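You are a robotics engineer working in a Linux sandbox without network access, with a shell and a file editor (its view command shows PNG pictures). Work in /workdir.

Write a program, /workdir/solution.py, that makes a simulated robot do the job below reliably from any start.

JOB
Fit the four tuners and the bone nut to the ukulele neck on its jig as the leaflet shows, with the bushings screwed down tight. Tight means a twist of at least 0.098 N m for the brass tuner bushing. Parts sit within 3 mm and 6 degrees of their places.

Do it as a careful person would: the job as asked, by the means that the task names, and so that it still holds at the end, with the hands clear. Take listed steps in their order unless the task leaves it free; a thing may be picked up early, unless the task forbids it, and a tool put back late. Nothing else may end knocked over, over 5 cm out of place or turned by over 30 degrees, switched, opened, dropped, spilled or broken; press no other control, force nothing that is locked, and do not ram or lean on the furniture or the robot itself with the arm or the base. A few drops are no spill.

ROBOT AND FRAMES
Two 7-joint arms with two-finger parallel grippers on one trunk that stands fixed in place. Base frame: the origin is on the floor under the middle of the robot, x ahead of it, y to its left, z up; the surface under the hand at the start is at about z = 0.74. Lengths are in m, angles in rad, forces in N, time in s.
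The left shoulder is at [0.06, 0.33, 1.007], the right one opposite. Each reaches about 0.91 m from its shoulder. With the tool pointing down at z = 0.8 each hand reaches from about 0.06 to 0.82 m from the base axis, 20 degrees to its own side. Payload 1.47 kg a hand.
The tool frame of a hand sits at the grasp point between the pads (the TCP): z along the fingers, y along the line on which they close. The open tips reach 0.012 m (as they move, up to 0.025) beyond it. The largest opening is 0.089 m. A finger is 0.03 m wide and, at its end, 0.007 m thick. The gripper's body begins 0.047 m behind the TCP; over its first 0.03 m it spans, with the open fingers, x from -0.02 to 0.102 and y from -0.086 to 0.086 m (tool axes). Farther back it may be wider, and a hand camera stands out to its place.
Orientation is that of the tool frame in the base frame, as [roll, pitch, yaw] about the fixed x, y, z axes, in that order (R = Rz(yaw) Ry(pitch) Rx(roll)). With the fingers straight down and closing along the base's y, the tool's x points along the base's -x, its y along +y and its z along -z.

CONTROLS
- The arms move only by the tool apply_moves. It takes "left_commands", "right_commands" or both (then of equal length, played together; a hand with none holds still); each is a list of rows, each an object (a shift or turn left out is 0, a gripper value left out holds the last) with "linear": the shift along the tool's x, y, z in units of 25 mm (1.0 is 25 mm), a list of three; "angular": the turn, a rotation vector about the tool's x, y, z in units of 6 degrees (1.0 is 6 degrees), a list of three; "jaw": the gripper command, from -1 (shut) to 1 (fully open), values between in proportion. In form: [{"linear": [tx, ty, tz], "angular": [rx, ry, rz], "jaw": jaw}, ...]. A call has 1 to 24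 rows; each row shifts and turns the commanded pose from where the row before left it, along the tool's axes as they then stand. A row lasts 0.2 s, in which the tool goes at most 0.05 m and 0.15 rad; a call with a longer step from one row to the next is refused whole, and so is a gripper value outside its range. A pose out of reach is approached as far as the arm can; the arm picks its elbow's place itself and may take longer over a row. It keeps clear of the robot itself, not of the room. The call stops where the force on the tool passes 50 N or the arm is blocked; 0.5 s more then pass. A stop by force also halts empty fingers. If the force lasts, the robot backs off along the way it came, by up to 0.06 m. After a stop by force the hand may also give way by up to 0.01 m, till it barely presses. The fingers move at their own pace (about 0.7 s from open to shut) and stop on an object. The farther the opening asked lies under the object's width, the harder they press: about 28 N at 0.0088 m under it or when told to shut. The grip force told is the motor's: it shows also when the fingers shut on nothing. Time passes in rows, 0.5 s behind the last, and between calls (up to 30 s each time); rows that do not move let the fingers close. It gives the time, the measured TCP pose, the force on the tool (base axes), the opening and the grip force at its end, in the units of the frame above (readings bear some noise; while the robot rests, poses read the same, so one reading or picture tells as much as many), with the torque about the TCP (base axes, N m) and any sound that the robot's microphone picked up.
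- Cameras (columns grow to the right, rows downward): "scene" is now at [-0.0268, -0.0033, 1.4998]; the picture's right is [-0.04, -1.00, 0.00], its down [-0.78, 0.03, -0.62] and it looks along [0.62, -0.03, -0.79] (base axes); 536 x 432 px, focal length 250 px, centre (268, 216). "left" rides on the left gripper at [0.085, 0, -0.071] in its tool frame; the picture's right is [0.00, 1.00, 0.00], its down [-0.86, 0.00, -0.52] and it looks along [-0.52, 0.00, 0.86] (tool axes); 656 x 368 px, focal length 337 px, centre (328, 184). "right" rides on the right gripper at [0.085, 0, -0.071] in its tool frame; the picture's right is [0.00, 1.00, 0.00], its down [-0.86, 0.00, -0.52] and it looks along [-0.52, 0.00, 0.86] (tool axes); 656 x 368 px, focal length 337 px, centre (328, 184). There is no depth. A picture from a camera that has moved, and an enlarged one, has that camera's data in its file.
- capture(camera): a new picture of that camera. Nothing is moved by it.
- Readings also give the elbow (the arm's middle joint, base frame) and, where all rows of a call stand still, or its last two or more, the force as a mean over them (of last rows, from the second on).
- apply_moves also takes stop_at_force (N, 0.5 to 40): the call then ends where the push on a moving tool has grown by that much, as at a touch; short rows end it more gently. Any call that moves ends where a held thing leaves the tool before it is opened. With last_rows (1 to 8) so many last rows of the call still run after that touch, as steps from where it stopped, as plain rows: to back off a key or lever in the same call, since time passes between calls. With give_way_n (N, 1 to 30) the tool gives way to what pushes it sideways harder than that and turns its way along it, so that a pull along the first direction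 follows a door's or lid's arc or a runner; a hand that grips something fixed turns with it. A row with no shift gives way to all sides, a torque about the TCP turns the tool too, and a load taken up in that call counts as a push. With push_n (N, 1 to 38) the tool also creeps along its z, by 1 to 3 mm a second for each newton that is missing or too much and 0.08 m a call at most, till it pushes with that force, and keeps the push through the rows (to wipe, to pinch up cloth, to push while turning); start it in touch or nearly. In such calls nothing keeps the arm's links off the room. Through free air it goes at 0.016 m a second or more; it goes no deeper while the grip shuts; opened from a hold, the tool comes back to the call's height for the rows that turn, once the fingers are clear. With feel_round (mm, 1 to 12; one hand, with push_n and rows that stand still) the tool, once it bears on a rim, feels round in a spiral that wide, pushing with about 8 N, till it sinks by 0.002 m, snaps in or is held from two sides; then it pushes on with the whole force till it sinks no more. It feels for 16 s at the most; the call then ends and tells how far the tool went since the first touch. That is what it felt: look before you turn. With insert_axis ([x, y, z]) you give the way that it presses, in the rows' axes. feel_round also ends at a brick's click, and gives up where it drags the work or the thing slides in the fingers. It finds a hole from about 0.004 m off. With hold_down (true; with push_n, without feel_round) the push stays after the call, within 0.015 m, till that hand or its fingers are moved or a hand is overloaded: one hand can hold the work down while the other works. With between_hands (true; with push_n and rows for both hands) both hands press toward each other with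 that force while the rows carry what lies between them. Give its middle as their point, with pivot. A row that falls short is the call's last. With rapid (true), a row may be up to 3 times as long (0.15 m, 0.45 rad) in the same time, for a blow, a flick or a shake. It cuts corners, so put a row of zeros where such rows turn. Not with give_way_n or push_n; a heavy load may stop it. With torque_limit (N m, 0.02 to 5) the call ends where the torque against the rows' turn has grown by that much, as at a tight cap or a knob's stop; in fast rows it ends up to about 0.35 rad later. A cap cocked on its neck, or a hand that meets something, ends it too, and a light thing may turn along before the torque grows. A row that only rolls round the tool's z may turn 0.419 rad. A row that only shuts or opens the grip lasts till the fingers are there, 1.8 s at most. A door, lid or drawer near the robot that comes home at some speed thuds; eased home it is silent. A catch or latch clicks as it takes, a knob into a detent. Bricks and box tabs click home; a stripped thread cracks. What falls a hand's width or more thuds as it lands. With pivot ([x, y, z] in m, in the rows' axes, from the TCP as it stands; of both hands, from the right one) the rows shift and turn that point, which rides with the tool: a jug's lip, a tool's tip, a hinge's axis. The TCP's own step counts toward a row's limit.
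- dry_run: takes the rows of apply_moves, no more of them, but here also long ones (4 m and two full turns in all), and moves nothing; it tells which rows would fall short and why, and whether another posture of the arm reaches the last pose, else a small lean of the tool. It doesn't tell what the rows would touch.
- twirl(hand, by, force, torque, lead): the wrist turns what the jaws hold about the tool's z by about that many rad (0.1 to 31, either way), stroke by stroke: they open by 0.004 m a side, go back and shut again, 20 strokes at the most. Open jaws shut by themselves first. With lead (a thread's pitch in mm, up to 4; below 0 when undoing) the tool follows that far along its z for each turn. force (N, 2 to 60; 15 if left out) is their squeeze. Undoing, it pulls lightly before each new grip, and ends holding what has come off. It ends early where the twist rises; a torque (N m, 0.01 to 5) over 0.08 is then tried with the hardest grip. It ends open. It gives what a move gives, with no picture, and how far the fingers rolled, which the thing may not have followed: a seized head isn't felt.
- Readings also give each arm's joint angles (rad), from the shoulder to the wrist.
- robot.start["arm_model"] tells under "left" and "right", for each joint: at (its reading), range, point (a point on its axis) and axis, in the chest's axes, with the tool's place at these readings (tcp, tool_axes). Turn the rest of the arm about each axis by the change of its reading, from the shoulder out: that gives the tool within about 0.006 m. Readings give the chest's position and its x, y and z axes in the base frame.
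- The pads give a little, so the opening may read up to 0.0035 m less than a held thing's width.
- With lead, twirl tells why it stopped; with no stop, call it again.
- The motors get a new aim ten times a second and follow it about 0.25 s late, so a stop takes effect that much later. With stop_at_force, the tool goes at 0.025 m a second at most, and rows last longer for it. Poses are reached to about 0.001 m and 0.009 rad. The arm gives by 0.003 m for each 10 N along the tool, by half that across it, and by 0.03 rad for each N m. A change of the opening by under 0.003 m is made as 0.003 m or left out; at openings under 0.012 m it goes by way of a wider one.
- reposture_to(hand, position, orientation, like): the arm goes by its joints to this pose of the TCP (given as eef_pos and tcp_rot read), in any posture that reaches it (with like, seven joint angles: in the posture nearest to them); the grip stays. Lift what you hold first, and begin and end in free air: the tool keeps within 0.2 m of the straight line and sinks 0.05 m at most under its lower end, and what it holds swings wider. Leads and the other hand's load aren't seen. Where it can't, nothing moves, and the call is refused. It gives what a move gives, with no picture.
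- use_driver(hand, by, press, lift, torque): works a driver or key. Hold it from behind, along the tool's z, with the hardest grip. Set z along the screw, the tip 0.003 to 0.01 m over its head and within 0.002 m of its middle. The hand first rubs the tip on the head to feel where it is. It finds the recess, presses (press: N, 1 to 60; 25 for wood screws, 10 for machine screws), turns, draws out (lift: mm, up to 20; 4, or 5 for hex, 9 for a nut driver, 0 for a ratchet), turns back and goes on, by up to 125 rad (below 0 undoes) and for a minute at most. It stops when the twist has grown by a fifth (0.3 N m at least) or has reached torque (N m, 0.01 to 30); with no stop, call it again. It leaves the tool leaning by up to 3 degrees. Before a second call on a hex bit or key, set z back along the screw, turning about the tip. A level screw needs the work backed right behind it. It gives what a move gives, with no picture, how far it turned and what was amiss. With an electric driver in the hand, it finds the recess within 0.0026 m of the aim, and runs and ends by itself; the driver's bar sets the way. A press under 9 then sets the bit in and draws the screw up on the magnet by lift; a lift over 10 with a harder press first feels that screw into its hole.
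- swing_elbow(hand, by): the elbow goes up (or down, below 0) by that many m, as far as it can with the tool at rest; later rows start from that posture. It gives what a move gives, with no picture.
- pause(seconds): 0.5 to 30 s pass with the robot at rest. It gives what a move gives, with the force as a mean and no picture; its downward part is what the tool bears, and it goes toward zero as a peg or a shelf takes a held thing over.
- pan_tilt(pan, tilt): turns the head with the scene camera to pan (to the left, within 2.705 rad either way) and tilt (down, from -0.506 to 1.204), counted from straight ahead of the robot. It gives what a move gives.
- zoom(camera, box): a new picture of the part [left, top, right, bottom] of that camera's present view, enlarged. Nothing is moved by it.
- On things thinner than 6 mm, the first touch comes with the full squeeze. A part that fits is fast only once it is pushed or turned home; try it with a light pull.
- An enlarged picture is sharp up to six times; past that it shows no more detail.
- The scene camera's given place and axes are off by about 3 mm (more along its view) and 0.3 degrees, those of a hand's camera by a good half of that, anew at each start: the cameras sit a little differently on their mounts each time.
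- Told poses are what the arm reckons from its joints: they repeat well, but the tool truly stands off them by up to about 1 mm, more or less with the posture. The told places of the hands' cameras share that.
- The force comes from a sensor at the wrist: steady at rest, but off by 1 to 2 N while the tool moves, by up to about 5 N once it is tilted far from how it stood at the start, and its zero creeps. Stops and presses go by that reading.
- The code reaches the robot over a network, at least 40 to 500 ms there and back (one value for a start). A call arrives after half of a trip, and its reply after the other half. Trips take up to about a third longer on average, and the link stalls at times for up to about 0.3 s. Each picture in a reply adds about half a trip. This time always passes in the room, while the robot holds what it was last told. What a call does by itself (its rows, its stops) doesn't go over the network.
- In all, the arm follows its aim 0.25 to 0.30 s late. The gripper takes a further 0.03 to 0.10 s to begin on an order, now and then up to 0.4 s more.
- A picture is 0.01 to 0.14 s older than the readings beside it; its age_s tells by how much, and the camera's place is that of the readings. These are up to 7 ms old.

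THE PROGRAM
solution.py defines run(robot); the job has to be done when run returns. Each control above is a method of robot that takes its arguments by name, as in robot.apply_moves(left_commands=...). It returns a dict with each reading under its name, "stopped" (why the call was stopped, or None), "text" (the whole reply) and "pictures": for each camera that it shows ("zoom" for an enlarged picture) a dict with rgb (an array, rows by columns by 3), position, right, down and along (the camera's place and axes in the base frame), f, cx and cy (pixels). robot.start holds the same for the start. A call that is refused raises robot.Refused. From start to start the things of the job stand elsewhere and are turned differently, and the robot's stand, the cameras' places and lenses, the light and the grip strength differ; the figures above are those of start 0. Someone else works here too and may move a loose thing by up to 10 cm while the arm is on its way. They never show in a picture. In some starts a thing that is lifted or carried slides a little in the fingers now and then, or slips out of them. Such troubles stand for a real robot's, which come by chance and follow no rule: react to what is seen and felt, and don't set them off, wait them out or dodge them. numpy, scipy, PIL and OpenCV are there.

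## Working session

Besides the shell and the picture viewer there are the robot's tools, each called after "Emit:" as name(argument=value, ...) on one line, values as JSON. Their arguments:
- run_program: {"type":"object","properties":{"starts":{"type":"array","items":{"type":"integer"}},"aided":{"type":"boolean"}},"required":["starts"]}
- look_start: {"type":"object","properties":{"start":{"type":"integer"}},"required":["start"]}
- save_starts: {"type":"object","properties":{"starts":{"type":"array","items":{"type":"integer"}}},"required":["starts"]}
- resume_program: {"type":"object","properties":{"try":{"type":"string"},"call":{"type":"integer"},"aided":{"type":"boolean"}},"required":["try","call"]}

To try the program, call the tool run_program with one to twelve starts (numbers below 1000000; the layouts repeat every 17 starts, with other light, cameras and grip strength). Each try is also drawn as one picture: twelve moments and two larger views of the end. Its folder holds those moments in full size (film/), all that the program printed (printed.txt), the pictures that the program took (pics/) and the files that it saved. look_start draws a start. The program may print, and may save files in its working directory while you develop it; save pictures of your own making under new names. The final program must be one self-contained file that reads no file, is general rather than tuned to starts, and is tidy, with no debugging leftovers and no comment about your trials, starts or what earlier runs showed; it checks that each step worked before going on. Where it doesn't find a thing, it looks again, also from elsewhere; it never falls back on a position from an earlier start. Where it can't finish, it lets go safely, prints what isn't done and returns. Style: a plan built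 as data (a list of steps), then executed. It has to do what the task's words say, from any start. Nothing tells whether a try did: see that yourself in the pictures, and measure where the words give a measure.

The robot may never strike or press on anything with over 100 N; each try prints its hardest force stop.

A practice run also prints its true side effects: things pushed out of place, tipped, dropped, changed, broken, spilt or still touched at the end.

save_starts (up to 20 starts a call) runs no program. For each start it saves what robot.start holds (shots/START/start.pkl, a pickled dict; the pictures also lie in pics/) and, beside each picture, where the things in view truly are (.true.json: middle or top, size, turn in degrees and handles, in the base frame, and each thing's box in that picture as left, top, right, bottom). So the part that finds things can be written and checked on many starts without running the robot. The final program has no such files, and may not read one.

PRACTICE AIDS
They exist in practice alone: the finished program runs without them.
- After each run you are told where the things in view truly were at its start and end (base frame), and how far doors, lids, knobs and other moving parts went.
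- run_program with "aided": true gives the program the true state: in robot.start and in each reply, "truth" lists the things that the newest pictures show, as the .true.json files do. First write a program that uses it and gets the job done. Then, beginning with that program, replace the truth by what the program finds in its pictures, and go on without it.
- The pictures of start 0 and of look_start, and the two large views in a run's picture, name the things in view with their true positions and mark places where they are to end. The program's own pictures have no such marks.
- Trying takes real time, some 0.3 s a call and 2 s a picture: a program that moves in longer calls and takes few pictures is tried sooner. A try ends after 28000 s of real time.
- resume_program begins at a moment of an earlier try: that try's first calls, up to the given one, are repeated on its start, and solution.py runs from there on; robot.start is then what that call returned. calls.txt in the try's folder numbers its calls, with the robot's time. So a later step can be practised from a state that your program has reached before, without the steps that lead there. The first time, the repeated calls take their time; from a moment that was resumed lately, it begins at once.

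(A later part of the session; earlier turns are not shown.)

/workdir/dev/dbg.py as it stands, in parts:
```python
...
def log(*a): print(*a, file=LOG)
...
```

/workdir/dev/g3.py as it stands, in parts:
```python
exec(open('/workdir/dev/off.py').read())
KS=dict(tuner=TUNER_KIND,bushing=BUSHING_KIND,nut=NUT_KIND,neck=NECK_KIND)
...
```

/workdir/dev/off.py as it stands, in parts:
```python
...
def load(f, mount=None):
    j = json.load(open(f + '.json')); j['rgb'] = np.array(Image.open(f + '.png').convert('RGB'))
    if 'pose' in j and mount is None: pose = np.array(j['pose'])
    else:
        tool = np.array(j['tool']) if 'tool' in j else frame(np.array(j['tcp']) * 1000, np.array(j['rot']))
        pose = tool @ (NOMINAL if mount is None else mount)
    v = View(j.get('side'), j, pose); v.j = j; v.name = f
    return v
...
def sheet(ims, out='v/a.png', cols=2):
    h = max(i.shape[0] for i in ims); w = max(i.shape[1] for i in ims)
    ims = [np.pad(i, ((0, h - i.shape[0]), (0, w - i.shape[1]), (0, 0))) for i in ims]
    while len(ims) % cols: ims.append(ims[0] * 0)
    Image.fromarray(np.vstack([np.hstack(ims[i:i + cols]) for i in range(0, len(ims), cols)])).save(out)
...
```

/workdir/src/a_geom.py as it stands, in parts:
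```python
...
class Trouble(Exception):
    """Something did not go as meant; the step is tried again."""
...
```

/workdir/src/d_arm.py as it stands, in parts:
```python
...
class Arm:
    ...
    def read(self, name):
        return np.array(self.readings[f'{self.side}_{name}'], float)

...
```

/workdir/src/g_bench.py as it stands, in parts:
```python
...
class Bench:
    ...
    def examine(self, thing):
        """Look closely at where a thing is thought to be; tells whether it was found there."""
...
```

Emit:
run_program(starts=[51,55,58,64])

```text
start 51: the program ran to its end; ended at 908 s after 470 calls; force stops 0; side effects: none; picture: runs/017_start51/film.png
truly, at the start (base frame, m): ukulele tuner middle [0.436, 0.072, 0.76], turned 18.0 degrees; ukulele tuner middle [0.587, 0.069, 0.778], turned 81.0 degrees; ukulele tuner middle [0.558, -0.076, 0.778], turned -180.0 degrees; ukulele tuner middle [0.722, -0.051, 0.75], turned -62.0 degrees; ukulele neck middle [0.495, 0.013, 0.777], turned -90.0 degrees; white bone nut middle [0.701, -0.213, 0.745], turned 14.0 degrees; brass tuner bushing middle [0.592, 0.165, 0.764], turned -118.0 degrees; brass tuner bushing middle [0.614, 0.028, 0.764], turned 83.0 degrees; brass tuner bushing middle [0.674, 0.093, 0.764], turned -149.0 degrees; brass tuner bushing middle [0.594, -0.12, 0.764], turned 82.0 degrees; polishing cloth middle [0.544, 0.33, 0.76], its own corners [[0.553, 0.29, 0.741], [0.618, 0.35, 0.741], [0.565, 0.271, 0.765], [0.422, 0.364, 0.741]], 22% lying open; white spray cap middle [0.74, 0.378, 0.759], turned -90.0 degrees; wax tin middle [0.74, 0.293, 0.76], turned -90.0 degrees; brass baseplate middle [0.5, -0.302, 0.747], turned -90.0 degrees; polish spray middle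 [0.825, 0.378, 0.791], turned -90.0 degrees; black tone knob middle [0.538, 0.572, 0.756], turned -90.0 degrees
truly, at the end (base frame, m): ukulele tuner middle [0.646, 0.17, 0.778], turned -90.0 degrees; ukulele tuner middle [0.646, 0.124, 0.778], turned -90.0 degrees; ukulele tuner middle [0.584, 0.124, 0.778], turned 90.0 degrees; ukulele tuner middle [0.408, -0.057, 0.75], turned 144.0 degrees; ukulele neck middle [0.495, 0.013, 0.777], turned -90.0 degrees; brass tuner bushing middle [0.369, 0.122, 0.746], turned -1.0 degrees; brass tuner bushing middle [0.339, -0.038, 0.746], turned 90.0 degrees; brass tuner bushing middle [0.384, 0.002, 0.746], turned -30.0 degrees; brass baseplate middle [0.5, -0.302, 0.747], turned -90.0 degrees; polishing cloth middle [0.544, 0.33, 0.76], its own corners [[0.553, 0.29, 0.741], [0.618, 0.35, 0.741], [0.565, 0.271, 0.765], [0.422, 0.364, 0.741]], 22% lying open; black tone knob middle [0.538, 0.572, 0.756], turned -90.0 degrees; wound coil middle [0.585, -0.292, 0.746], turned -90.0 degrees; knurled cap nut middle [0.6, 0.57, 0.754], turned -90.0 degrees; ceramic bar magnet middle [0.6, -0.627, 0.744], turned -90.0 degrees; wound coil middle [0.643, -0.292, 0.746], turned -90.0 degrees; knurled cap nut middle [0.66, 0.57, 0.754], turned -90.0 degrees
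stand tuner 3 in its pocket: the tuner slipped out of the fingers
stand tuner 3 in its pocket: the tuner is no longer where it was
stand tuner 4 in its pocket: the tuner was not gripped as meant
clear the neck's place on the jig: no hand can get at the tuner
clear the neck's place on the jig: no hand can get at the tuner
clear the neck's place on the jig: no hand can get at the tuner
clear the neck's place on the jig: no hand can get at the tuner
clear the neck's place on the jig: no hand can get at the tuner
Not done: clear the neck's place on the jig; stand tuner 4 in its pocket; lay the neck over the posts; put bushing 1 on its post; screw bushing 1 tight; put bushing 2 on its post; screw bushing 2 tight; put bushing 3 on its post; screw bushing 3 tight; put bushing 4 on its post; screw bushing 4 tight; stand the nut in its slot; look the work over

start 55: the program ran to its end; ended at 1258 s after 582 calls; force stops 0; side effects: none; picture: runs/017_start55/film.png
truly, at the start (base frame, m): ukulele tuner middle [0.658, 0.074, 0.778], turned -180.0 degrees; ukulele tuner middle [0.658, -0.001, 0.778], turned -180.0 degrees; ukulele tuner middle [0.507, 0.009, 0.76], turned 122.0 degrees; ukulele tuner middle [0.721, 0.04, 0.778], turned -89.0 degrees; ukulele neck middle [0.595, 0.013, 0.777], turned -90.0 degrees; white bone nut middle [0.701, 0.001, 0.763], turned -60.0 degrees; brass tuner bushing middle [0.701, -0.106, 0.764], turned 103.0 degrees; brass tuner bushing middle [0.728, -0.051, 0.764], turned -174.0 degrees; brass tuner bushing middle [0.616, -0.211, 0.747], turned -54.0 degrees; polishing cloth middle [0.644, 0.33, 0.76], its own corners [[0.653, 0.29, 0.741], [0.718, 0.35, 0.741], [0.665, 0.271, 0.765], [0.522, 0.364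, 0.741]], 22% lying open; brass baseplate middle [0.6, -0.302, 0.747], turned -90.0 degrees; tuner jig board middle [0.675, 0.012, 0.755], turned -90.0 degrees; wound coil middle [0.685, -0.292, 0.746], turned -90.0 degrees
truly, at the end (base frame, m): ukulele tuner middle [0.683, 0.17, 0.778], turned 90.0 degrees; ukulele tuner middle [0.746, 0.17, 0.778], turned -93.0 degrees; ukulele tuner middle [0.684, 0.124, 0.778], turned 90.0 degrees; ukulele tuner middle [0.746, 0.124, 0.778], turned -94.0 degrees; ukulele neck middle [0.715, 0.013, 0.78], turned -90.0 degrees; white bone nut middle [0.485, -0.058, 0.745], turned 60.0 degrees; brass tuner bushing middle [0.732, 0.17, 0.785], turned -166.0 degrees; brass tuner bushing middle [0.732, 0.124, 0.785], turned -47.0 degrees; brass baseplate middle [0.6, -0.302, 0.747], turned -90.0 degrees; polishing cloth middle [0.644, 0.33, 0.76], its own corners [[0.653, 0.29, 0.741], [0.718, 0.35, 0.741], [0.665, 0.271, 0.765], [0.522, 0.364, 0.741]], 22% lying open; black tone knob middle [0.638, 0.572, 0.756], turned -90.0 degrees
put bushing 1 on its post: the bushing slipped out of the fingers
put bushing 1 on its post: the bushing is no longer where it was
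put bushing 3 on its post: no hand can get at the bushing
put bushing 3 on its post: no hand can get at the bushing
put bushing 3 on its post: no hand can get at the bushing
put bushing 3 on its post: no hand can get at the bushing
put bushing 3 on its post: no hand can get at the bushing
put bushing 3 on its post: no hand can get at the bushing
Not done: put bushing 3 on its post; screw bushing 3 tight; put bushing 4 on its post; screw bushing 4 tight; stand the nut in its slot; look the work over

start 58: the program ran to its end; ended at 2991 s after 1666 calls; force stops 0; side effects: none; picture: runs/017_start58/film.png
truly, at the start (base frame, m): ukulele tuner middle [0.401, -0.067, 0.76], turned 16.0 degrees; ukulele tuner middle [0.4, -0.144, 0.76], turned 144.0 degrees; ukulele tuner middle [0.558, -0.176, 0.778], turned -180.0 degrees; ukulele tuner middle [0.557, -0.345, 0.762], turned -5.0 degrees; ukulele neck middle [0.495, -0.087, 0.777], turned -90.0 degrees; white bone nut middle [0.647, -0.313, 0.755], turned -165.0 degrees; brass tuner bushing middle [0.602, -0.077, 0.764], turned 148.0 degrees; brass tuner bushing middle [0.563, -0.24, 0.764], turned 7.0 degrees; brass tuner bushing middle [0.613, -0.018, 0.764], turned -45.0 degrees; brass tuner bushing middle [0.636, -0.271, 0.764], turned 1.0 degrees; brass baseplate middle [0.5, -0.402, 0.747], turned -90.0 degrees; wound coil middle [0.585, -0.392, 0.746], turned -90.0 degrees; polishing cloth middle [0.544, 0.23, 0.76], its own corners [[0.553, 0.19, 0.741], [0.618, 0.25, 0.741], [0.565, 0.171, 0.765], [0.422, 0.264, 0.741]], 22% lying open; wound coil middle [0.643, -0.392, 0.746], turned -90.0 degrees; tuner jig board middle [0.575, -0.088, 0.755], turned -90.0 degrees;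 cream pickup cover middle [0.72, -0.397, 0.752], turned -90.0 degrees
truly, at the end (base frame, m): ukulele tuner middle [0.646, 0.069, 0.778], turned -94.0 degrees; ukulele tuner middle [0.584, 0.025, 0.778], turned 90.0 degrees; ukulele tuner middle [0.646, 0.024, 0.778], turned -93.0 degrees; ukulele tuner middle [0.584, 0.071, 0.778], turned 90.0 degrees; ukulele neck middle [0.614, -0.087, 0.78], turned -90.0 degrees; white bone nut middle [0.647, -0.315, 0.754], turned -164.0 degrees; brass tuner bushing middle [0.632, 0.024, 0.785], turned -77.0 degrees; brass tuner bushing middle [0.632, 0.07, 0.785], turned -76.0 degrees; brass tuner bushing middle [0.339, -0.039, 0.746], turned 90.0 degrees; brass tuner bushing middle [0.339, -0.038, 0.757], turned 150.0 degrees; brass baseplate middle [0.5, -0.402, 0.747], turned -90.0 degrees; black tone knob middle [0.538, 0.472, 0.756], turned -90.0 degrees; wound coil middle [0.58, -0.392, 0.746], turned -89.0 degrees; knurled cap nut middle [0.6, 0.47, 0.754], turned -90.0 degrees; polishing cloth middle [0.544, 0.23, 0.76], its own corners [[0.553, 0.19, 0.741], [0.618, 0.25, 0.741], [0.565, 0.171, 0.765], [0.422, 0.264, 0.741]], 22% lying open; wound coil middle [0.643, -0.392, 0.746], turned -90.0 degrees
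clear the neck's place on the jig: the bushing slipped out of the fingers
clear the neck's place on the jig: the bushing did not stay where it was set down
put bushing 3 on its post: the bushing was not gripped as meant
find the jig and the parts: the jig was not found
find the jig and the parts: the jig was not found
find the jig and the parts: the jig was not found
find the jig and the parts: the jig was not found
find the jig and the parts: the jig was not found
find the jig and the parts: the jig was not found
find the jig and the parts: the jig was not found
find the jig and the parts: the jig was not found
find the jig and the parts: the jig was not found
find the jig and the parts: the jig was not found
find the jig and the parts: the jig was not found
find the jig and the parts: the jig was not found
find the jig and the parts: the jig was not found
find the jig and the parts: the jig was not found
find the jig and the parts: the jig was not found
find the jig and the parts: the jig was not found
find the jig and the parts: the jig was not found
find the jig and the parts: the jig was not found
find the jig and the parts: the jig was not found
find the jig and the parts: the jig was not found
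find the jig and the parts: the jig was not found
find the jig and the parts: the jig was not found
Not done: find the jig and the parts; put bushing 3 on its post; screw bushing 3 tight; put bushing 4 on its post; screw bushing 4 tight; stand the nut in its slot; look the work over

start 64: the program ran to its end; ended at 1573 s after 715 calls; force stops 0; side effects: none; picture: runs/017_start64/film.png
truly, at the start (base frame, m): ukulele tuner middle [0.427, -0.062, 0.76], turned -127.0 degrees; ukulele tuner middle [0.558, -0.001, 0.778], turned -180.0 degrees; ukulele tuner middle [0.587, -0.064, 0.778], turned -108.0 degrees; ukulele tuner middle [0.597, -0.225, 0.75], turned -169.0 degrees; ukulele neck middle [0.495, 0.013, 0.777], turned -90.0 degrees; white bone nut middle [0.702, -0.177, 0.743], turned 10.0 degrees; brass tuner bushing middle [0.623, 0.072, 0.764], turned -144.0 degrees; brass tuner bushing middle [0.706, -0.087, 0.746], turned -151.0 degrees; brass tuner bushing middle [0.634, -0.07, 0.764], turned 7.0 degrees; brass tuner bushing middle [0.638, -0.013, 0.764], turned 159.0 degrees; brass baseplate middle [0.5, -0.302, 0.747], turned -90.0 degrees; polishing cloth middle [0.544, 0.33, 0.76], its own corners [[0.553, 0.29, 0.741], [0.618, 0.35, 0.741], [0.565, 0.271, 0.765], [0.422, 0.364, 0.741]], 22% lying open; wound coil middle [0.585, -0.292, 0.746], turned -90.0 degrees; tuner jig board middle [0.575, 0.012, 0.755], turned -90.0 degrees; wound coil middle [0.643, -0.292, 0.746], turned -90.0 degrees
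truly, at the end (base frame, m): ukulele tuner middle [0.584, 0.124, 0.778], turned 90.0 degrees; ukulele tuner middle [0.646, 0.124, 0.778], turned -89.0 degrees; ukulele tuner middle [0.646, 0.17, 0.778], turned -90.0 degrees; ukulele tuner middle [0.598, -0.224, 0.75], turned -165.0 degrees; ukulele neck middle [0.495, 0.013, 0.777], turned -90.0 degrees; white bone nut middle [0.702, -0.177, 0.743], turned 10.0 degrees; brass tuner bushing middle [0.384, 0.003, 0.746], turned 90.0 degrees; brass tuner bushing middle [0.706, -0.087, 0.746], turned -151.0 degrees; brass tuner bushing middle [0.34, 0.103, 0.746], turned 150.0 degrees; brass tuner bushing middle [0.384, 0.062, 0.746], turned 30.0 degrees; brass baseplate middle [0.5, -0.302, 0.747], turned -90.0 degrees; polishing cloth middle [0.544, 0.33, 0.76], its own corners [[0.553, 0.29, 0.741], [0.618, 0.35, 0.741], [0.565, 0.271, 0.765], [0.422, 0.364, 0.741]], 22% lying open; black tone knob middle [0.538, 0.572, 0.756], turned -90.0 degrees; wound coil middle [0.591, -0.291, 0.746], turned -88.0 degrees; knurled cap nut middle [0.6, 0.57, 0.754], turned -90.0 degrees; ceramic bar magnet middle [0.6, -0.627, 0.744], turned -90.0 degrees
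clear the neck's place on the jig: the bushing slipped out of the fingers
clear the neck's place on the jig: the bushing is no longer where it was
stand tuner 4 in its pocket: the tuner could not be reached by the fingers
stand tuner 4 in its pocket: the tuner could not be reached by the fingers
stand tuner 4 in its pocket: the tuner could not be reached by the fingers
stand tuner 4 in its pocket: the tuner could not be reached by the fingers
stand tuner 4 in its pocket: the tuner could not be reached by the fingers
stand tuner 4 in its pocket: the tuner could not be reached by the fingers
Not done: stand tuner 4 in its pocket; lay the neck over the posts; put bushing 1 on its post; screw bushing 1 tight; put bushing 2 on its post; screw bushing 2 tight; put bushing 3 on its post; screw bushing 3 tight; put bushing 4 on its post; screw bushing 4 tight; stand the nut in its slot; look the work over
```

```bash
cd /workdir; cat > dev/ov.sh <<'E'
#!/bin/bash
# overview of a run: steps, takes, troubles
grep -n "^STEP\|^  take\|TROUB\|examine.*False\|gauge [0-9]*\.[0-9]*$\|  lower" runs/$1/log.txt | grep -v "let go" | sed 's/ (real.*//; s/Trouble(//; s/ yaw [-0-9]*//; s/  */ /g; s/^\([0-9]*\):STEP/\1 S/' | awk '{k=$0; sub(/^[0-9]+/,"",k); if(k!=p1&&k!=p2)print; p2=p1; p1=k}' | sed -n "${2:-1},${3:-200}p" | cut -c1-135
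E
chmod +x dev/ov.sh; dev/ov.sh 017_start51; grep -h -B1 "left the tool" runs/017_*/log.txt | cut -c1-150
```

```text
1 S set up the hand cameras
22 S find the jig and the parts
165 S clear the neck's place on the jig
166: take bushing [ 593.5 -119.5 758. ] tilt 0 by right cost 5.5 w 15 o 23 lean 0 off -11 bite 3.3 then [ 0. 26.4]
196: take bushing [673.4 93.1 758. ] tilt 0 by left cost 2.2 w 12 o 20 lean 0 off -0 bite 2.5 then [ 0. 30.99]
227: take bushing [591.7 165.2 758. ] tilt 0 by left cost 2.7 w 12 o 20 lean 0 off 0 bite 2.5 then [ 0. 30.99]
257: take bushing [613.2 28.1 758. ] tilt 0 by left cost 2.2 w 12 o 20 lean 0 off -0 bite 2.5 then [ 0. 30.99]
286 S stand tuner 1 in its pocket
287: take tuner [599.4 67.3 757.7] tilt 0 by left cost 3.9 w 20 o 28 lean 0 off 0 bite 0.3 then None
315: lower 2.9 [0.3,0.3,2.9,-1.4,-0.0,0.1]
324: lower 4.0 [0.3,0.7,4.0,-1.4,-0.0,0.1]
333: lower -0.2 [-0.1,0.4,-0.2,-1.4,-0.0,0.1]
339 S stand tuner 2 in its pocket
340: take tuner [439.2 59.4 739.7] tilt 0 by left cost 1.0 w 5.8 o 14 lean 0 off 0 bite 10.7 then [ 0. 43.68]
370: take tuner [393.2 -47.2 739.7] tilt 0 by left cost 3.9 w 20 o 28 lean 0 off 0 bite 0.3 then None
397: lower 2.8 [0.2,0.1,2.8,-1.3,-0.0,0.1]
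406: lower 2.7 [0.2,-1.0,2.7,-1.3,-0.0,0.1]
414: lower -0.5 [0.2,0.2,-0.5,-1.3,-0.0,0.1]
420 S stand tuner 3 in its pocket
421: take tuner [557.3 -62.6 757.7] tilt 0 by left cost 3.9 w 20 o 28 lean 0 off 0 bite 0.2 then None
437: TROUBLE 'the tuner slipped out of the fingers')
439 S stand tuner 3 in its pocket
440: take tuner [557.9 -62.3 757.7] tilt 0 by left cost 3.9 w 20 o 28 lean 0 off -0 bite 0.3 then None
454: examine tuner [558. -76. 778.] -> False [ 531.6 -112.2 796.4] tilt 92
455: TROUBLE 'the tuner is no longer where it was')
457 S find the jig and the parts
501 S stand tuner 3 in its pocket
502: take tuner [572.5 20.9 757.7] tilt 0 by right cost 3.9 w 20 o 28 lean 0 off 0 bite 0.3 then None
529: lower -0.3 [-0.0,-0.3,-0.3,-0.1,0.5,0.0]
535 S stand tuner 4 in its pocket
536: take tuner [704.9 -33.1 750.4] tilt 93 by right cost 42.7 w 46 o 54 lean 0 off 3 bite 7.7 then [ 0. 28.99]
567: take tuner [422.9 -65.9 749.9] tilt 88 by left cost 6.0 w 5.8 o 14 lean 10 off -5 bite 4.0 then [ 1.22 42.37]
585: TROUBLE 'the tuner was not gripped as meant')
587 S find the jig and the parts
632 S clear the neck's place on the jig
633: TROUBLE 'no hand can get at the tuner')
647 S draw the hands back
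      #329 l apply  at [557.8 -62.2 814.3] yaw 90 lean 0 e [-0.1 -1.1  0. ] w 20.0 F [-0.1 -0.6 -0.1] 
   !#330 l apply  at [581.1  51.4 846.8] yaw 34 lean 0 e [-15.6 -72.9  43. ] w 0.0 F [ 0.2 -1.   0. ] stopped in row 11 (left hand): the held thing le
--
      #414 l apply  at [484.8 123.6 795.4] yaw -119 lean 0 e [-0.3  0.3 -2. ] w 12.2 F [ 0.2 -0.7  0.1] 
   !#415 l apply  at [529.8 123.9 844.5] yaw -152 lean 0 e [-173.    -2.2   -1.6] w 0.0 F [-0.2 -0.8  0. ] stopped in row 7 (left hand): the held thin
--
      #125 r apply  at [339.8 -37.3 780.5] yaw -121 lean 0 e [-0.1  0.3 -0.5] w 8.5 F [-0.4 -0.2 -0.1] 
   !#126 r apply {'stop_at_force': 3} at [339.9 -37.3 780.7] yaw -121 lean 0 e [-0.   0.3 15.7] w 0.0 F [-0.2  0.1  0.1] stopped in row 1 (right hand)
--
      #121 r apply  at [622.9  71.3 814.1] yaw -54 lean 0 e [ 0.2 -0.3  0.1] w 11.8 F [ 0.4 -0.1 -0.2] 
   !#122 r apply  at [536.1  67.1 845.5] yaw -78 lean 0 e [151.6   5.1  64.5] w 0.0 F [0.4 0.  0. ] stopped in row 6 (right hand): the held thing left
```

```bash
cd /workdir; sed -n '560,633p' runs/017_start51/log.txt | grep -v "pause\|  pic\|apply  at.* 11[01][0-9]" | sed 's/F \[.*\] $//' | cut -c1-150
```

```text
      #419 r apply  at [418.4 -91.8 881.8] yaw -155 lean 14 e [-0.5  0.3 -0.7] w 88.8 
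    fit examine p084,p085 0.49 n615 d[-2.8,-1.3,0.3,-0.8,4.4,-2.1] -> [422.6 -66.  748.3] yaw -22 tilt 88
    detect tuner 2.1s [0.41, 0.21, 0.19, 0.15, 0.14, 0.12]
    fit at_rest p084,p085 0.44 n615 d[0.0,0.0,-0.3,-0.1,-0.0,-0.0] -> [422.9 -65.9 749.9] yaw -22 tilt 88
  examine tuner [399. -57. 750.] -> True [399.9 -57.9 750.9] yaw -22 tilt 88
  take tuner [422.9 -65.9 749.9] yaw -22 tilt 88 by left cost 6.0 w 5.8 o 14 lean 10 off -5 bite 4.0 then [ 1.22 42.37]
      #422 r apply  at [ 328.7 -429.7 1018.2] yaw -90 lean 0 e [-1.3  0.3 -1.8] w 88.8 
      #423 r repos  at [ 329.9 -429.9 1019.9] yaw -90 lean 0 e [-0.1  0.1 -0.1] w 88.8 
      #424 l apply  at [375.  -80.2 827.7] yaw 15 lean 10 e [-1.3  0.1 -1.8] w 54.0 
    fit take p086 0.62 n339 d[-0.0,0.2,0.5,-0.4,-0.0,-0.0] -> [422.3 -65.8 749.9] yaw -22 tilt 88
      #427 l apply  at [376.5 -79.2 818.1] yaw 14 lean 10 e [-0.7  0.  -1.5] w 14.1 
      #428 l apply  at [382.1 -76.9 783.5] yaw 14 lean 10 e [-0.9 -0.1 -0.9] w 14.1 
      #430 l apply  at [383.2 -76.7 783.7] yaw 14 lean 10 e [-0.8  0.1 -1.6] w 14.1 
      #432 l apply  at [383.1 -76.8 784.7] yaw 14 lean 10 e [-0.7  0.  -1.3] w 14.1 
   !#433 l apply {'stop_at_force': 6} at [385.6 -76.  770.5] yaw 14 lean 10 e [-0.5 -0.1 -1.5] w 14.1 
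      #435 l apply  at [385.5 -76.2 770.7] yaw 14 lean 10 e [-0.6 -0.3 -1.3] w 0.0 
      #436 l apply  at [385.4 -76.1 770.7] yaw 14 lean 10 e [-0.7 -0.2 -1.3] w 14.1 
      #437 l apply  at [378.3 -78.1 810. ] yaw 14 lean 10 e [-1.3  0.5 -1.4] w 14.1 
  TROUBLE Trouble('the tuner was not gripped as meant')
STEP let go (real 627s, clock 802.2)
STEP find the jig and the parts (real 627s, clock 802.2)
      #438 l apply  at [379.1 -77.6 828.2] yaw 14 lean 10 e [-0.5  1.  -2.1] w 14.1 
      #439 l apply  at [ 495.4  151.5 1022.3] yaw 6 lean 16 e [-1.1 -1.3 -0.8] w 88.8 
      #444 l apply  at [ 604.6  146.3 1022.9] yaw 155 lean 12 e [-0.6 -1.2 -0.2] w 88.8 
      #445 l apply  at [ 622.3  145.3 1022.5] yaw -180 lean 16 e [-1.  -1.3 -0.6] w 88.8 
      #450 l apply  at [ 329.1  429.1 1019.8] yaw 90 lean 0 e [-0.9 -0.9 -0.2] w 88.8 
      #451 l repos  at [ 329.9  430.  1020.1] yaw 90 lean 0 e [-0.1  0.   0.1] w 88.8 
      #452 r apply  at [ 496.7 -129.4 1023.5] yaw -6 lean 16 e [0.2 0.1 0.4] w 88.8 
      #457 r apply  at [ 605.3 -124.1 1023.6] yaw -155 lean 11 e [0.1 0.2 0.5] w 88.8 
      #458 r apply  at [ 623.2 -123.2 1022.7] yaw 180 lean 16 e [-0.1  0.2 -0.4] w 88.8 
    fit recognise p088,p092 0.74 n981 d[1.2,-0.4,0.0,-0.0,0.0,-0.2] -> [494.9 146.9 767.4] yaw -0 tilt 0
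    fit recognise p089,p090 0.59 n1011 d[0.1,0.6,-0.0,0.0,0.0,-0.2] -> [632.9 169.9 758. ] yaw -90 tilt 0
    fit recognise p089,p090 0.57 n1039 d[0.2,0.5,-0.0,0.0,-0.0,-0.0] -> [632.7 124.  758. ] yaw -90 tilt 0
    fit recognise p087,p092 0.66 n537 d[0.4,0.2,-0.0,0.0,-0.0,-1.0] -> [369.4 122.4 740. ] yaw 28 tilt 0
    fit recognise p087,p092 0.69 n532 d[0.5,0.7,-0.0,0.0,-0.0,0.3] -> [370.   61.8 740. ] yaw 18 tilt 0
    fit recognise p092,p093 0.59 n783 d[-0.2,0.1,-0.0,-0.0,0.0,-0.4] -> [384.1   1.7 740. ] yaw 120 tilt 0
    fit recognise p095,p096 0.57 n374 d[0.9,-0.1,-0.0,-0.0,0.0,-0.3] -> [ 700.5 -213.4  740. ] yaw -76 tilt 0
    fit recognise p088,p089 0.58 n995 d[-0.0,-0.0,-0.0,0.0,0.0,-0.3] -> [597.5 123.6 758. ] yaw 90 tilt 0
    detect tuner 21.4s [0.44, 0.38, 0.38, 0.35, 0.34, 0.34]
      #463 r apply  at [595.3 160.5 922.8] yaw 162 lean 14 e [ 1.3 -1.   1. ] w 88.8 
      #466 r apply  at [569.8  86.2 921.2] yaw 162 lean 14 e [ 0.6  0.8 -0.6] w 88.8 
    fit examine p099,p100 0.15 n520 d[0.3,0.4,-4.7,0.6,0.8,-0.3] -> [592.8 124.4 765.1] yaw 89 tilt 2
    detect tuner 2.0s [0.42, 0.35, 0.24, 0.24, 0.21, 0.18]
    fit at_rest p099,p100 0.67 n315 d[0.1,0.2,0.0,-0.0,0.0,0.2] -> [596.7 124.3 757.7] yaw 90 tilt 0
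  examine tuner [578. 124. 789.] -> True [583.1 124.3 777.9] yaw 90 tilt 0
STEP clear the neck's place on the jig (real 688s, clock 873.5)
  TROUBLE Trouble('no hand can get at the tuner')
```

```bash
cd /workdir; cat > dev/show.py <<'E'
"""show.py run out scale name[:kind:x,y,z,rx,ry,rz] ...  plain pictures of a run"""
exec(open('/workdir/dev/off.py').read())
run,out,sc=sys.argv[1],sys.argv[2],float(sys.argv[3]); ims=[]
for n in sys.argv[4:]:
    v=load(f'runs/{run}/p{int(n):03d}'); im=cv2.resize(v.rgb,None,fx=sc,fy=sc,interpolation=cv2.INTER_AREA)
    cv2.putText(im,n,(4,16),0,.5,(255,0,0),1); ims.append(im)
sheet(ims,out,2 if sc>.6 else 3)
E
python3 dev/show.py 017_start51 v/a.png .75 84 85 86 99; ls runs/017_start51 | grep -v "^p[0-9]"
```

```text
calls.txt
film
film.png
log.txt
pics
printed.txt
solution.py
```

View /workdir/v/a.png

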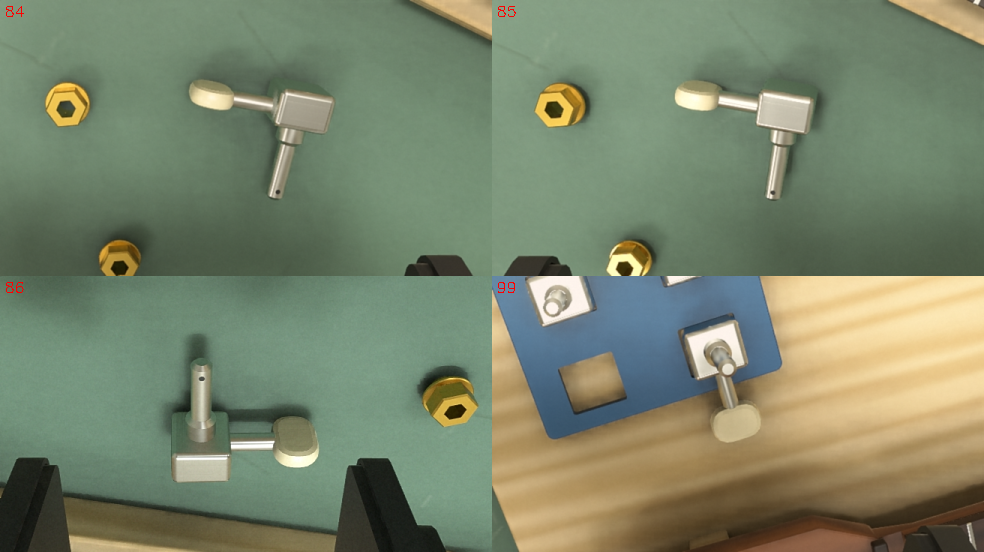

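```bash
cd /workdir; dev/ov.sh 017_start55 | grep -v "lower"; grep "^  examine" runs/017_start55/log.txt | tail -9 | cut -c1-100
```

```text
1 S set up the hand cameras
22 S find the jig and the parts
168: examine nut [ 613. -279. 744.] -> False [ 613.9 -273.7 750.3] tilt 73
179 S clear the neck's place on the jig
180: take tuner [658.3 88.3 757.7] tilt 0 by left cost 1.0 w 5.8 o 14 lean 0 off -0 bite 10.7 then [ 0. 43.68]
211: take bushing [727.8 -49.1 758. ] tilt 0 by right cost 3.6 w 12 o 20 lean 5 off -0 bite 1.7 then [-0.09 31.65]
245: take bushing [ 701. -104.2 758. ] tilt 0 by right cost 2.6 w 15 o 23 lean 0 off -0 bite 3.3 then [ 0. 26.4]
276: take nut [701.4 2.1 758. ] tilt 0 by left cost 1.4 w 6 o 14 lean 5 off -0 bite 4.8 then [-0.09 28.42]
308 S stand tuner 1 in its pocket
309: take tuner [707.6 40.7 757.7] tilt 0 by left cost 3.9 w 20 o 28 lean 0 off 0 bite 0.3 then None
377 S stand tuner 2 in its pocket
378: take tuner [658.8 13.2 757.7] tilt 0 by left cost 3.9 w 20 o 28 lean 0 off 0 bite 0.3 then None
409 S stand tuner 3 in its pocket
410: take tuner [519.5 17. 739.7] tilt 0 by left cost 3.9 w 20 o 28 lean 0 off 0 bite 0.2 then None
440 S stand tuner 4 in its pocket
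441: take tuner [484.1 62.9 739.7] tilt 0 by left cost 3.9 w 20 o 28 lean 0 off -0 bite 0.3 then None
482 S lay the neck over the posts
493: take neck [595.1 148.1 768.2] tilt 0 by left cost 0.0 w 38.4 o 46 lean 0 off 0 bite 10.0 then None
530 S put bushing 1 on its post
531: take bushing [485.4 122.7 740. ] tilt 0 by left cost 3.2 w 12 o 20 lean 0 off 0 bite 2.5 then None
546: TROUBLE 'the bushing slipped out of the fingers')
548 S put bushing 1 on its post
549: take bushing [484.8 123.3 740. ] tilt 0 by left cost 3.2 w 12 o 20 lean 0 off 0 bite 2.5 then None
563: examine bushing [485. 123. 746.] -> False [505.7 124.2 746.2] tilt 176
564: TROUBLE 'the bushing is no longer where it was')
566 S find the jig and the parts
606 S put bushing 1 on its post
607: take bushing [510.9 123.8 740. ] tilt 0 by left cost 3.2 w 12 o 20 lean 0 off -0 bite 2.5 then None
638 S screw bushing 1 tight
645: gauge 13.23
679: gauge 8.42
680 S put bushing 2 on its post
681: take bushing [440.3 -16.8 740. ] tilt 0 by left cost 3.2 w 12 o 20 lean 0 off -0 bite 2.5 then None
712 S screw bushing 2 tight
719: gauge 12.67
757: gauge 8.43
758 S put bushing 3 on its post
759: TROUBLE 'no hand can get at the bushing')
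776 S draw the hands back
  examine bushing [ 794. -182.  748.] -> True [ 794.1 -182.1  747.3] yaw 87 tilt 104
  examine nut [ 613. -279.  744.] -> False [ 613.9 -273.7  750.3] yaw 84 tilt 73
  examine nut [701.   2. 764.] -> True [701.4   2.1 763.4] yaw 31 tilt 0
  examine tuner [470.  62. 760.] -> True [470.4  62.9 759.9] yaw 90 tilt 0
  examine bushing [485. 122. 745.] -> True [485.4 122.7 745.7] yaw 180 tilt 0
  examine bushing [441. -18. 745.] -> True [440.3 -16.8 745.7] yaw 22 tilt 0
  examine nut [485. -57. 745.] -> True [484.7 -56.3 745.4] yaw 151 tilt 0
  examine bushing [485. 123. 746.] -> False [505.7 124.2 746.2] yaw -172 tilt 176
  examine bushing [510. 123. 746.] -> True [510.9 123.8 745.7] yaw 42 tilt 0
```

```bash
cd /workdir; dev/ov.sh 017_start58 | grep -v "lower"; grep "^  examine" runs/017_start58/log.txt | tail -14 | cut -c1-100;  dev/ov.sh 017_start64 | grep -v "lower" | tail -12
```

```text
1 S set up the hand cameras
22 S find the jig and the parts
165 S clear the neck's place on the jig
166: take bushing [612.8 -17.4 758. ] tilt 0 by right cost 2.2 w 12 o 20 lean 0 off 0 bite 2.5 then [ 0. 30.99]
184: TROUBLE 'the bushing slipped out of the fingers')
186 S clear the neck's place on the jig
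187: take bushing [ 635.9 -270.8 758. ] tilt 0 by right cost 6.3 w 12 o 20 lean 5 off -11 bite 2.5 then [ 0.09 31.88]
217: examine bushing [340. -38. 757.] -> False [339. -38.6 745.7] tilt 0
218: TROUBLE 'the bushing did not stay where it was set down')
220 S find the jig and the parts
274: examine bushing [598. -72. 774.] -> False [604.5 -78.4 775.7] tilt 11
286: examine bushing [ 478. -358. 746.] -> False [ 477.6 -358.4 747.5] tilt 89
296: examine bushing [ 560. -239. 773.] -> False [ 560.7 -236.4 775.1] tilt 0
371: examine bushing [ 567. -246. 775.] -> False [ 566. -242.5 775.1] tilt 0
381: examine bushing [ 477. -443. 746.] -> False [ 479.5 -445.9 747.5] tilt 85
391: examine bushing [ 525. -444. 747.] -> False [ 511.4 -445.7 747.5] tilt 86
401: examine bushing [ 525. -361. 747.] -> False [ 524.6 -360.9 747.3] tilt 107
411: examine bushing [ 501. -359. 748.] -> False [ 500.3 -357.5 747.4] tilt 93
448: examine bushing [ 517. -359. 748.] -> False [ 517.2 -358.5 750.1] tilt 82
458: examine bushing [405. -49. 757.] -> False [399.4 -49.7 759. ] tilt 147
459 S clear the neck's place on the jig
460: take bushing [601.7 -76.5 758. ] tilt 0 by right cost 2.2 w 12 o 20 lean 0 off -0 bite 2.5 then [ 0. 30.99]
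492 S stand tuner 1 in its pocket
493: take tuner [ 558. -162.5 757.7] tilt 0 by right cost 3.9 w 20 o 28 lean 0 off 0 bite 0.3 then None
538 S stand tuner 2 in its pocket
539: take tuner [404.9 -79.5 739.7] tilt 0 by right cost 3.9 w 20 o 28 lean 0 off 0 bite 0.3 then None
572 S stand tuner 3 in its pocket
573: take tuner [ 408. -132.6 739.7] tilt 0 by right cost 3.9 w 20 o 28 lean 0 off -0 bite 0.2 then None
607 S stand tuner 4 in its pocket
608: take tuner [ 559.1 -325.4 749. ] tilt 91 by right cost 7.0 w 5.8 o 14 lean 10 off -5 bite 3.3 then [ 1.22 42.66]
639: take tuner [406. -45. 739.7] tilt 0 by right cost 3.9 w 20 o 28 lean 0 off 0 bite 0.3 then None
673 S lay the neck over the posts
684: take neck [495.2 47.3 767.8] tilt 0 by right cost 0.0 w 38.4 o 46 lean 0 off 0 bite 10.0 then None
721 S put bushing 1 on its post
722: take bushing [385.7 22.6 740. ] tilt 0 by right cost 3.2 w 12 o 20 lean 0 off 0 bite 2.5 then None
762 S screw bushing 1 tight
769: gauge 12.83
811: gauge 8.27
812 S put bushing 2 on its post
813: take bushing [ 562.9 -239.6 758. ] tilt 0 by right cost 4.5 w 12 o 20 lean 0 off -8 bite 2.5 then None
843 S screw bushing 2 tight
850: gauge 12.68
887: gauge 7.69
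888 S put bushing 3 on its post
889: take bushing [336.8 -39.6 743.5] tilt 0 by right cost 3.2 w 12 o 20 lean 0 off 0 bite 2.5 then None
905: TROUBLE 'the bushing was not gripped as meant')
907 S find the jig and the parts
974: TROUBLE 'the jig was not found')
2425 S draw the hands back
  examine bushing [339. -38. 745.] -> True [336.6 -39.9 748.8] yaw 1 tilt 0
  examine bushing [598. -72. 774.] -> False [604.5 -78.4 775.7] yaw -3 tilt 11
  examine bushing [ 478. -358.  746.] -> False [ 477.6 -358.4  747.5] yaw 1 tilt 89
  examine bushing [ 560. -239.  773.] -> False [ 560.7 -236.4  775.1] yaw 37 tilt 0
  examine bushing [339. -38. 745.] -> True [336.8 -39.6 749.2] yaw -0 tilt 0
  examine bushing [ 567. -246.  775.] -> False [ 566.  -242.5  775.1] yaw 38 tilt 0
  examine bushing [ 477. -443.  746.] -> False [ 479.5 -445.9  747.5] yaw -75 tilt 85
  examine bushing [ 525. -444.  747.] -> False [ 511.4 -445.7  747.5] yaw -67 tilt 86
  examine bushing [ 525. -361.  747.] -> False [ 524.6 -360.9  747.3] yaw 94 tilt 107
  examine bushing [ 501. -359.  748.] -> False [ 500.3 -357.5  747.4] yaw 1 tilt 93
  examine bushing [ 517. -359.  748.] -> False [ 517.2 -358.5  750.1] yaw 144 tilt 82
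  examine bushing [405. -49. 757.] -> False [399.4 -49.7 759. ] yaw -177 tilt 147
  examine bushing [385.  24. 745.] -> True [385.7  22.6 745.7] yaw -0 tilt 0
  examine tuner [401. -39. 765.] -> True [399.  -33.2 759.8] yaw 31 tilt 0
894: examine tuner [579. 125. 789.] -> False [586.6 125.7 788.8] tilt 0
904: examine tuner [646. 124. 788.] -> False [645.6 124.3 777.8] tilt 0
914: examine tuner [620. 168. 792.] -> False [646.6 170.2 777.8] tilt 0
924: examine tuner [618. 123. 781.] -> False [645.9 124.1 777.8] tilt 0
937 S stand tuner 4 in its pocket
938: take tuner [ 618. -213.8 749.9] tilt 88 by right cost 6.2 w 5.8 o 14 lean 10 off -5 bite 4.0 then [ 1.22 42.4 ]
953: TROUBLE 'the tuner could not be reached by the fingers')
955 S find the jig and the parts
1001: examine tuner [647. 169. 787.] -> False [646.5 170.2 777.9] tilt 0
1011: examine tuner [646. 124. 788.] -> False [645.8 123.8 777.8] tilt 0
1021: examine tuner [618. 123. 781.] -> False [648.1 124.4 789. ] tilt 0
1034 S draw the hands back
```

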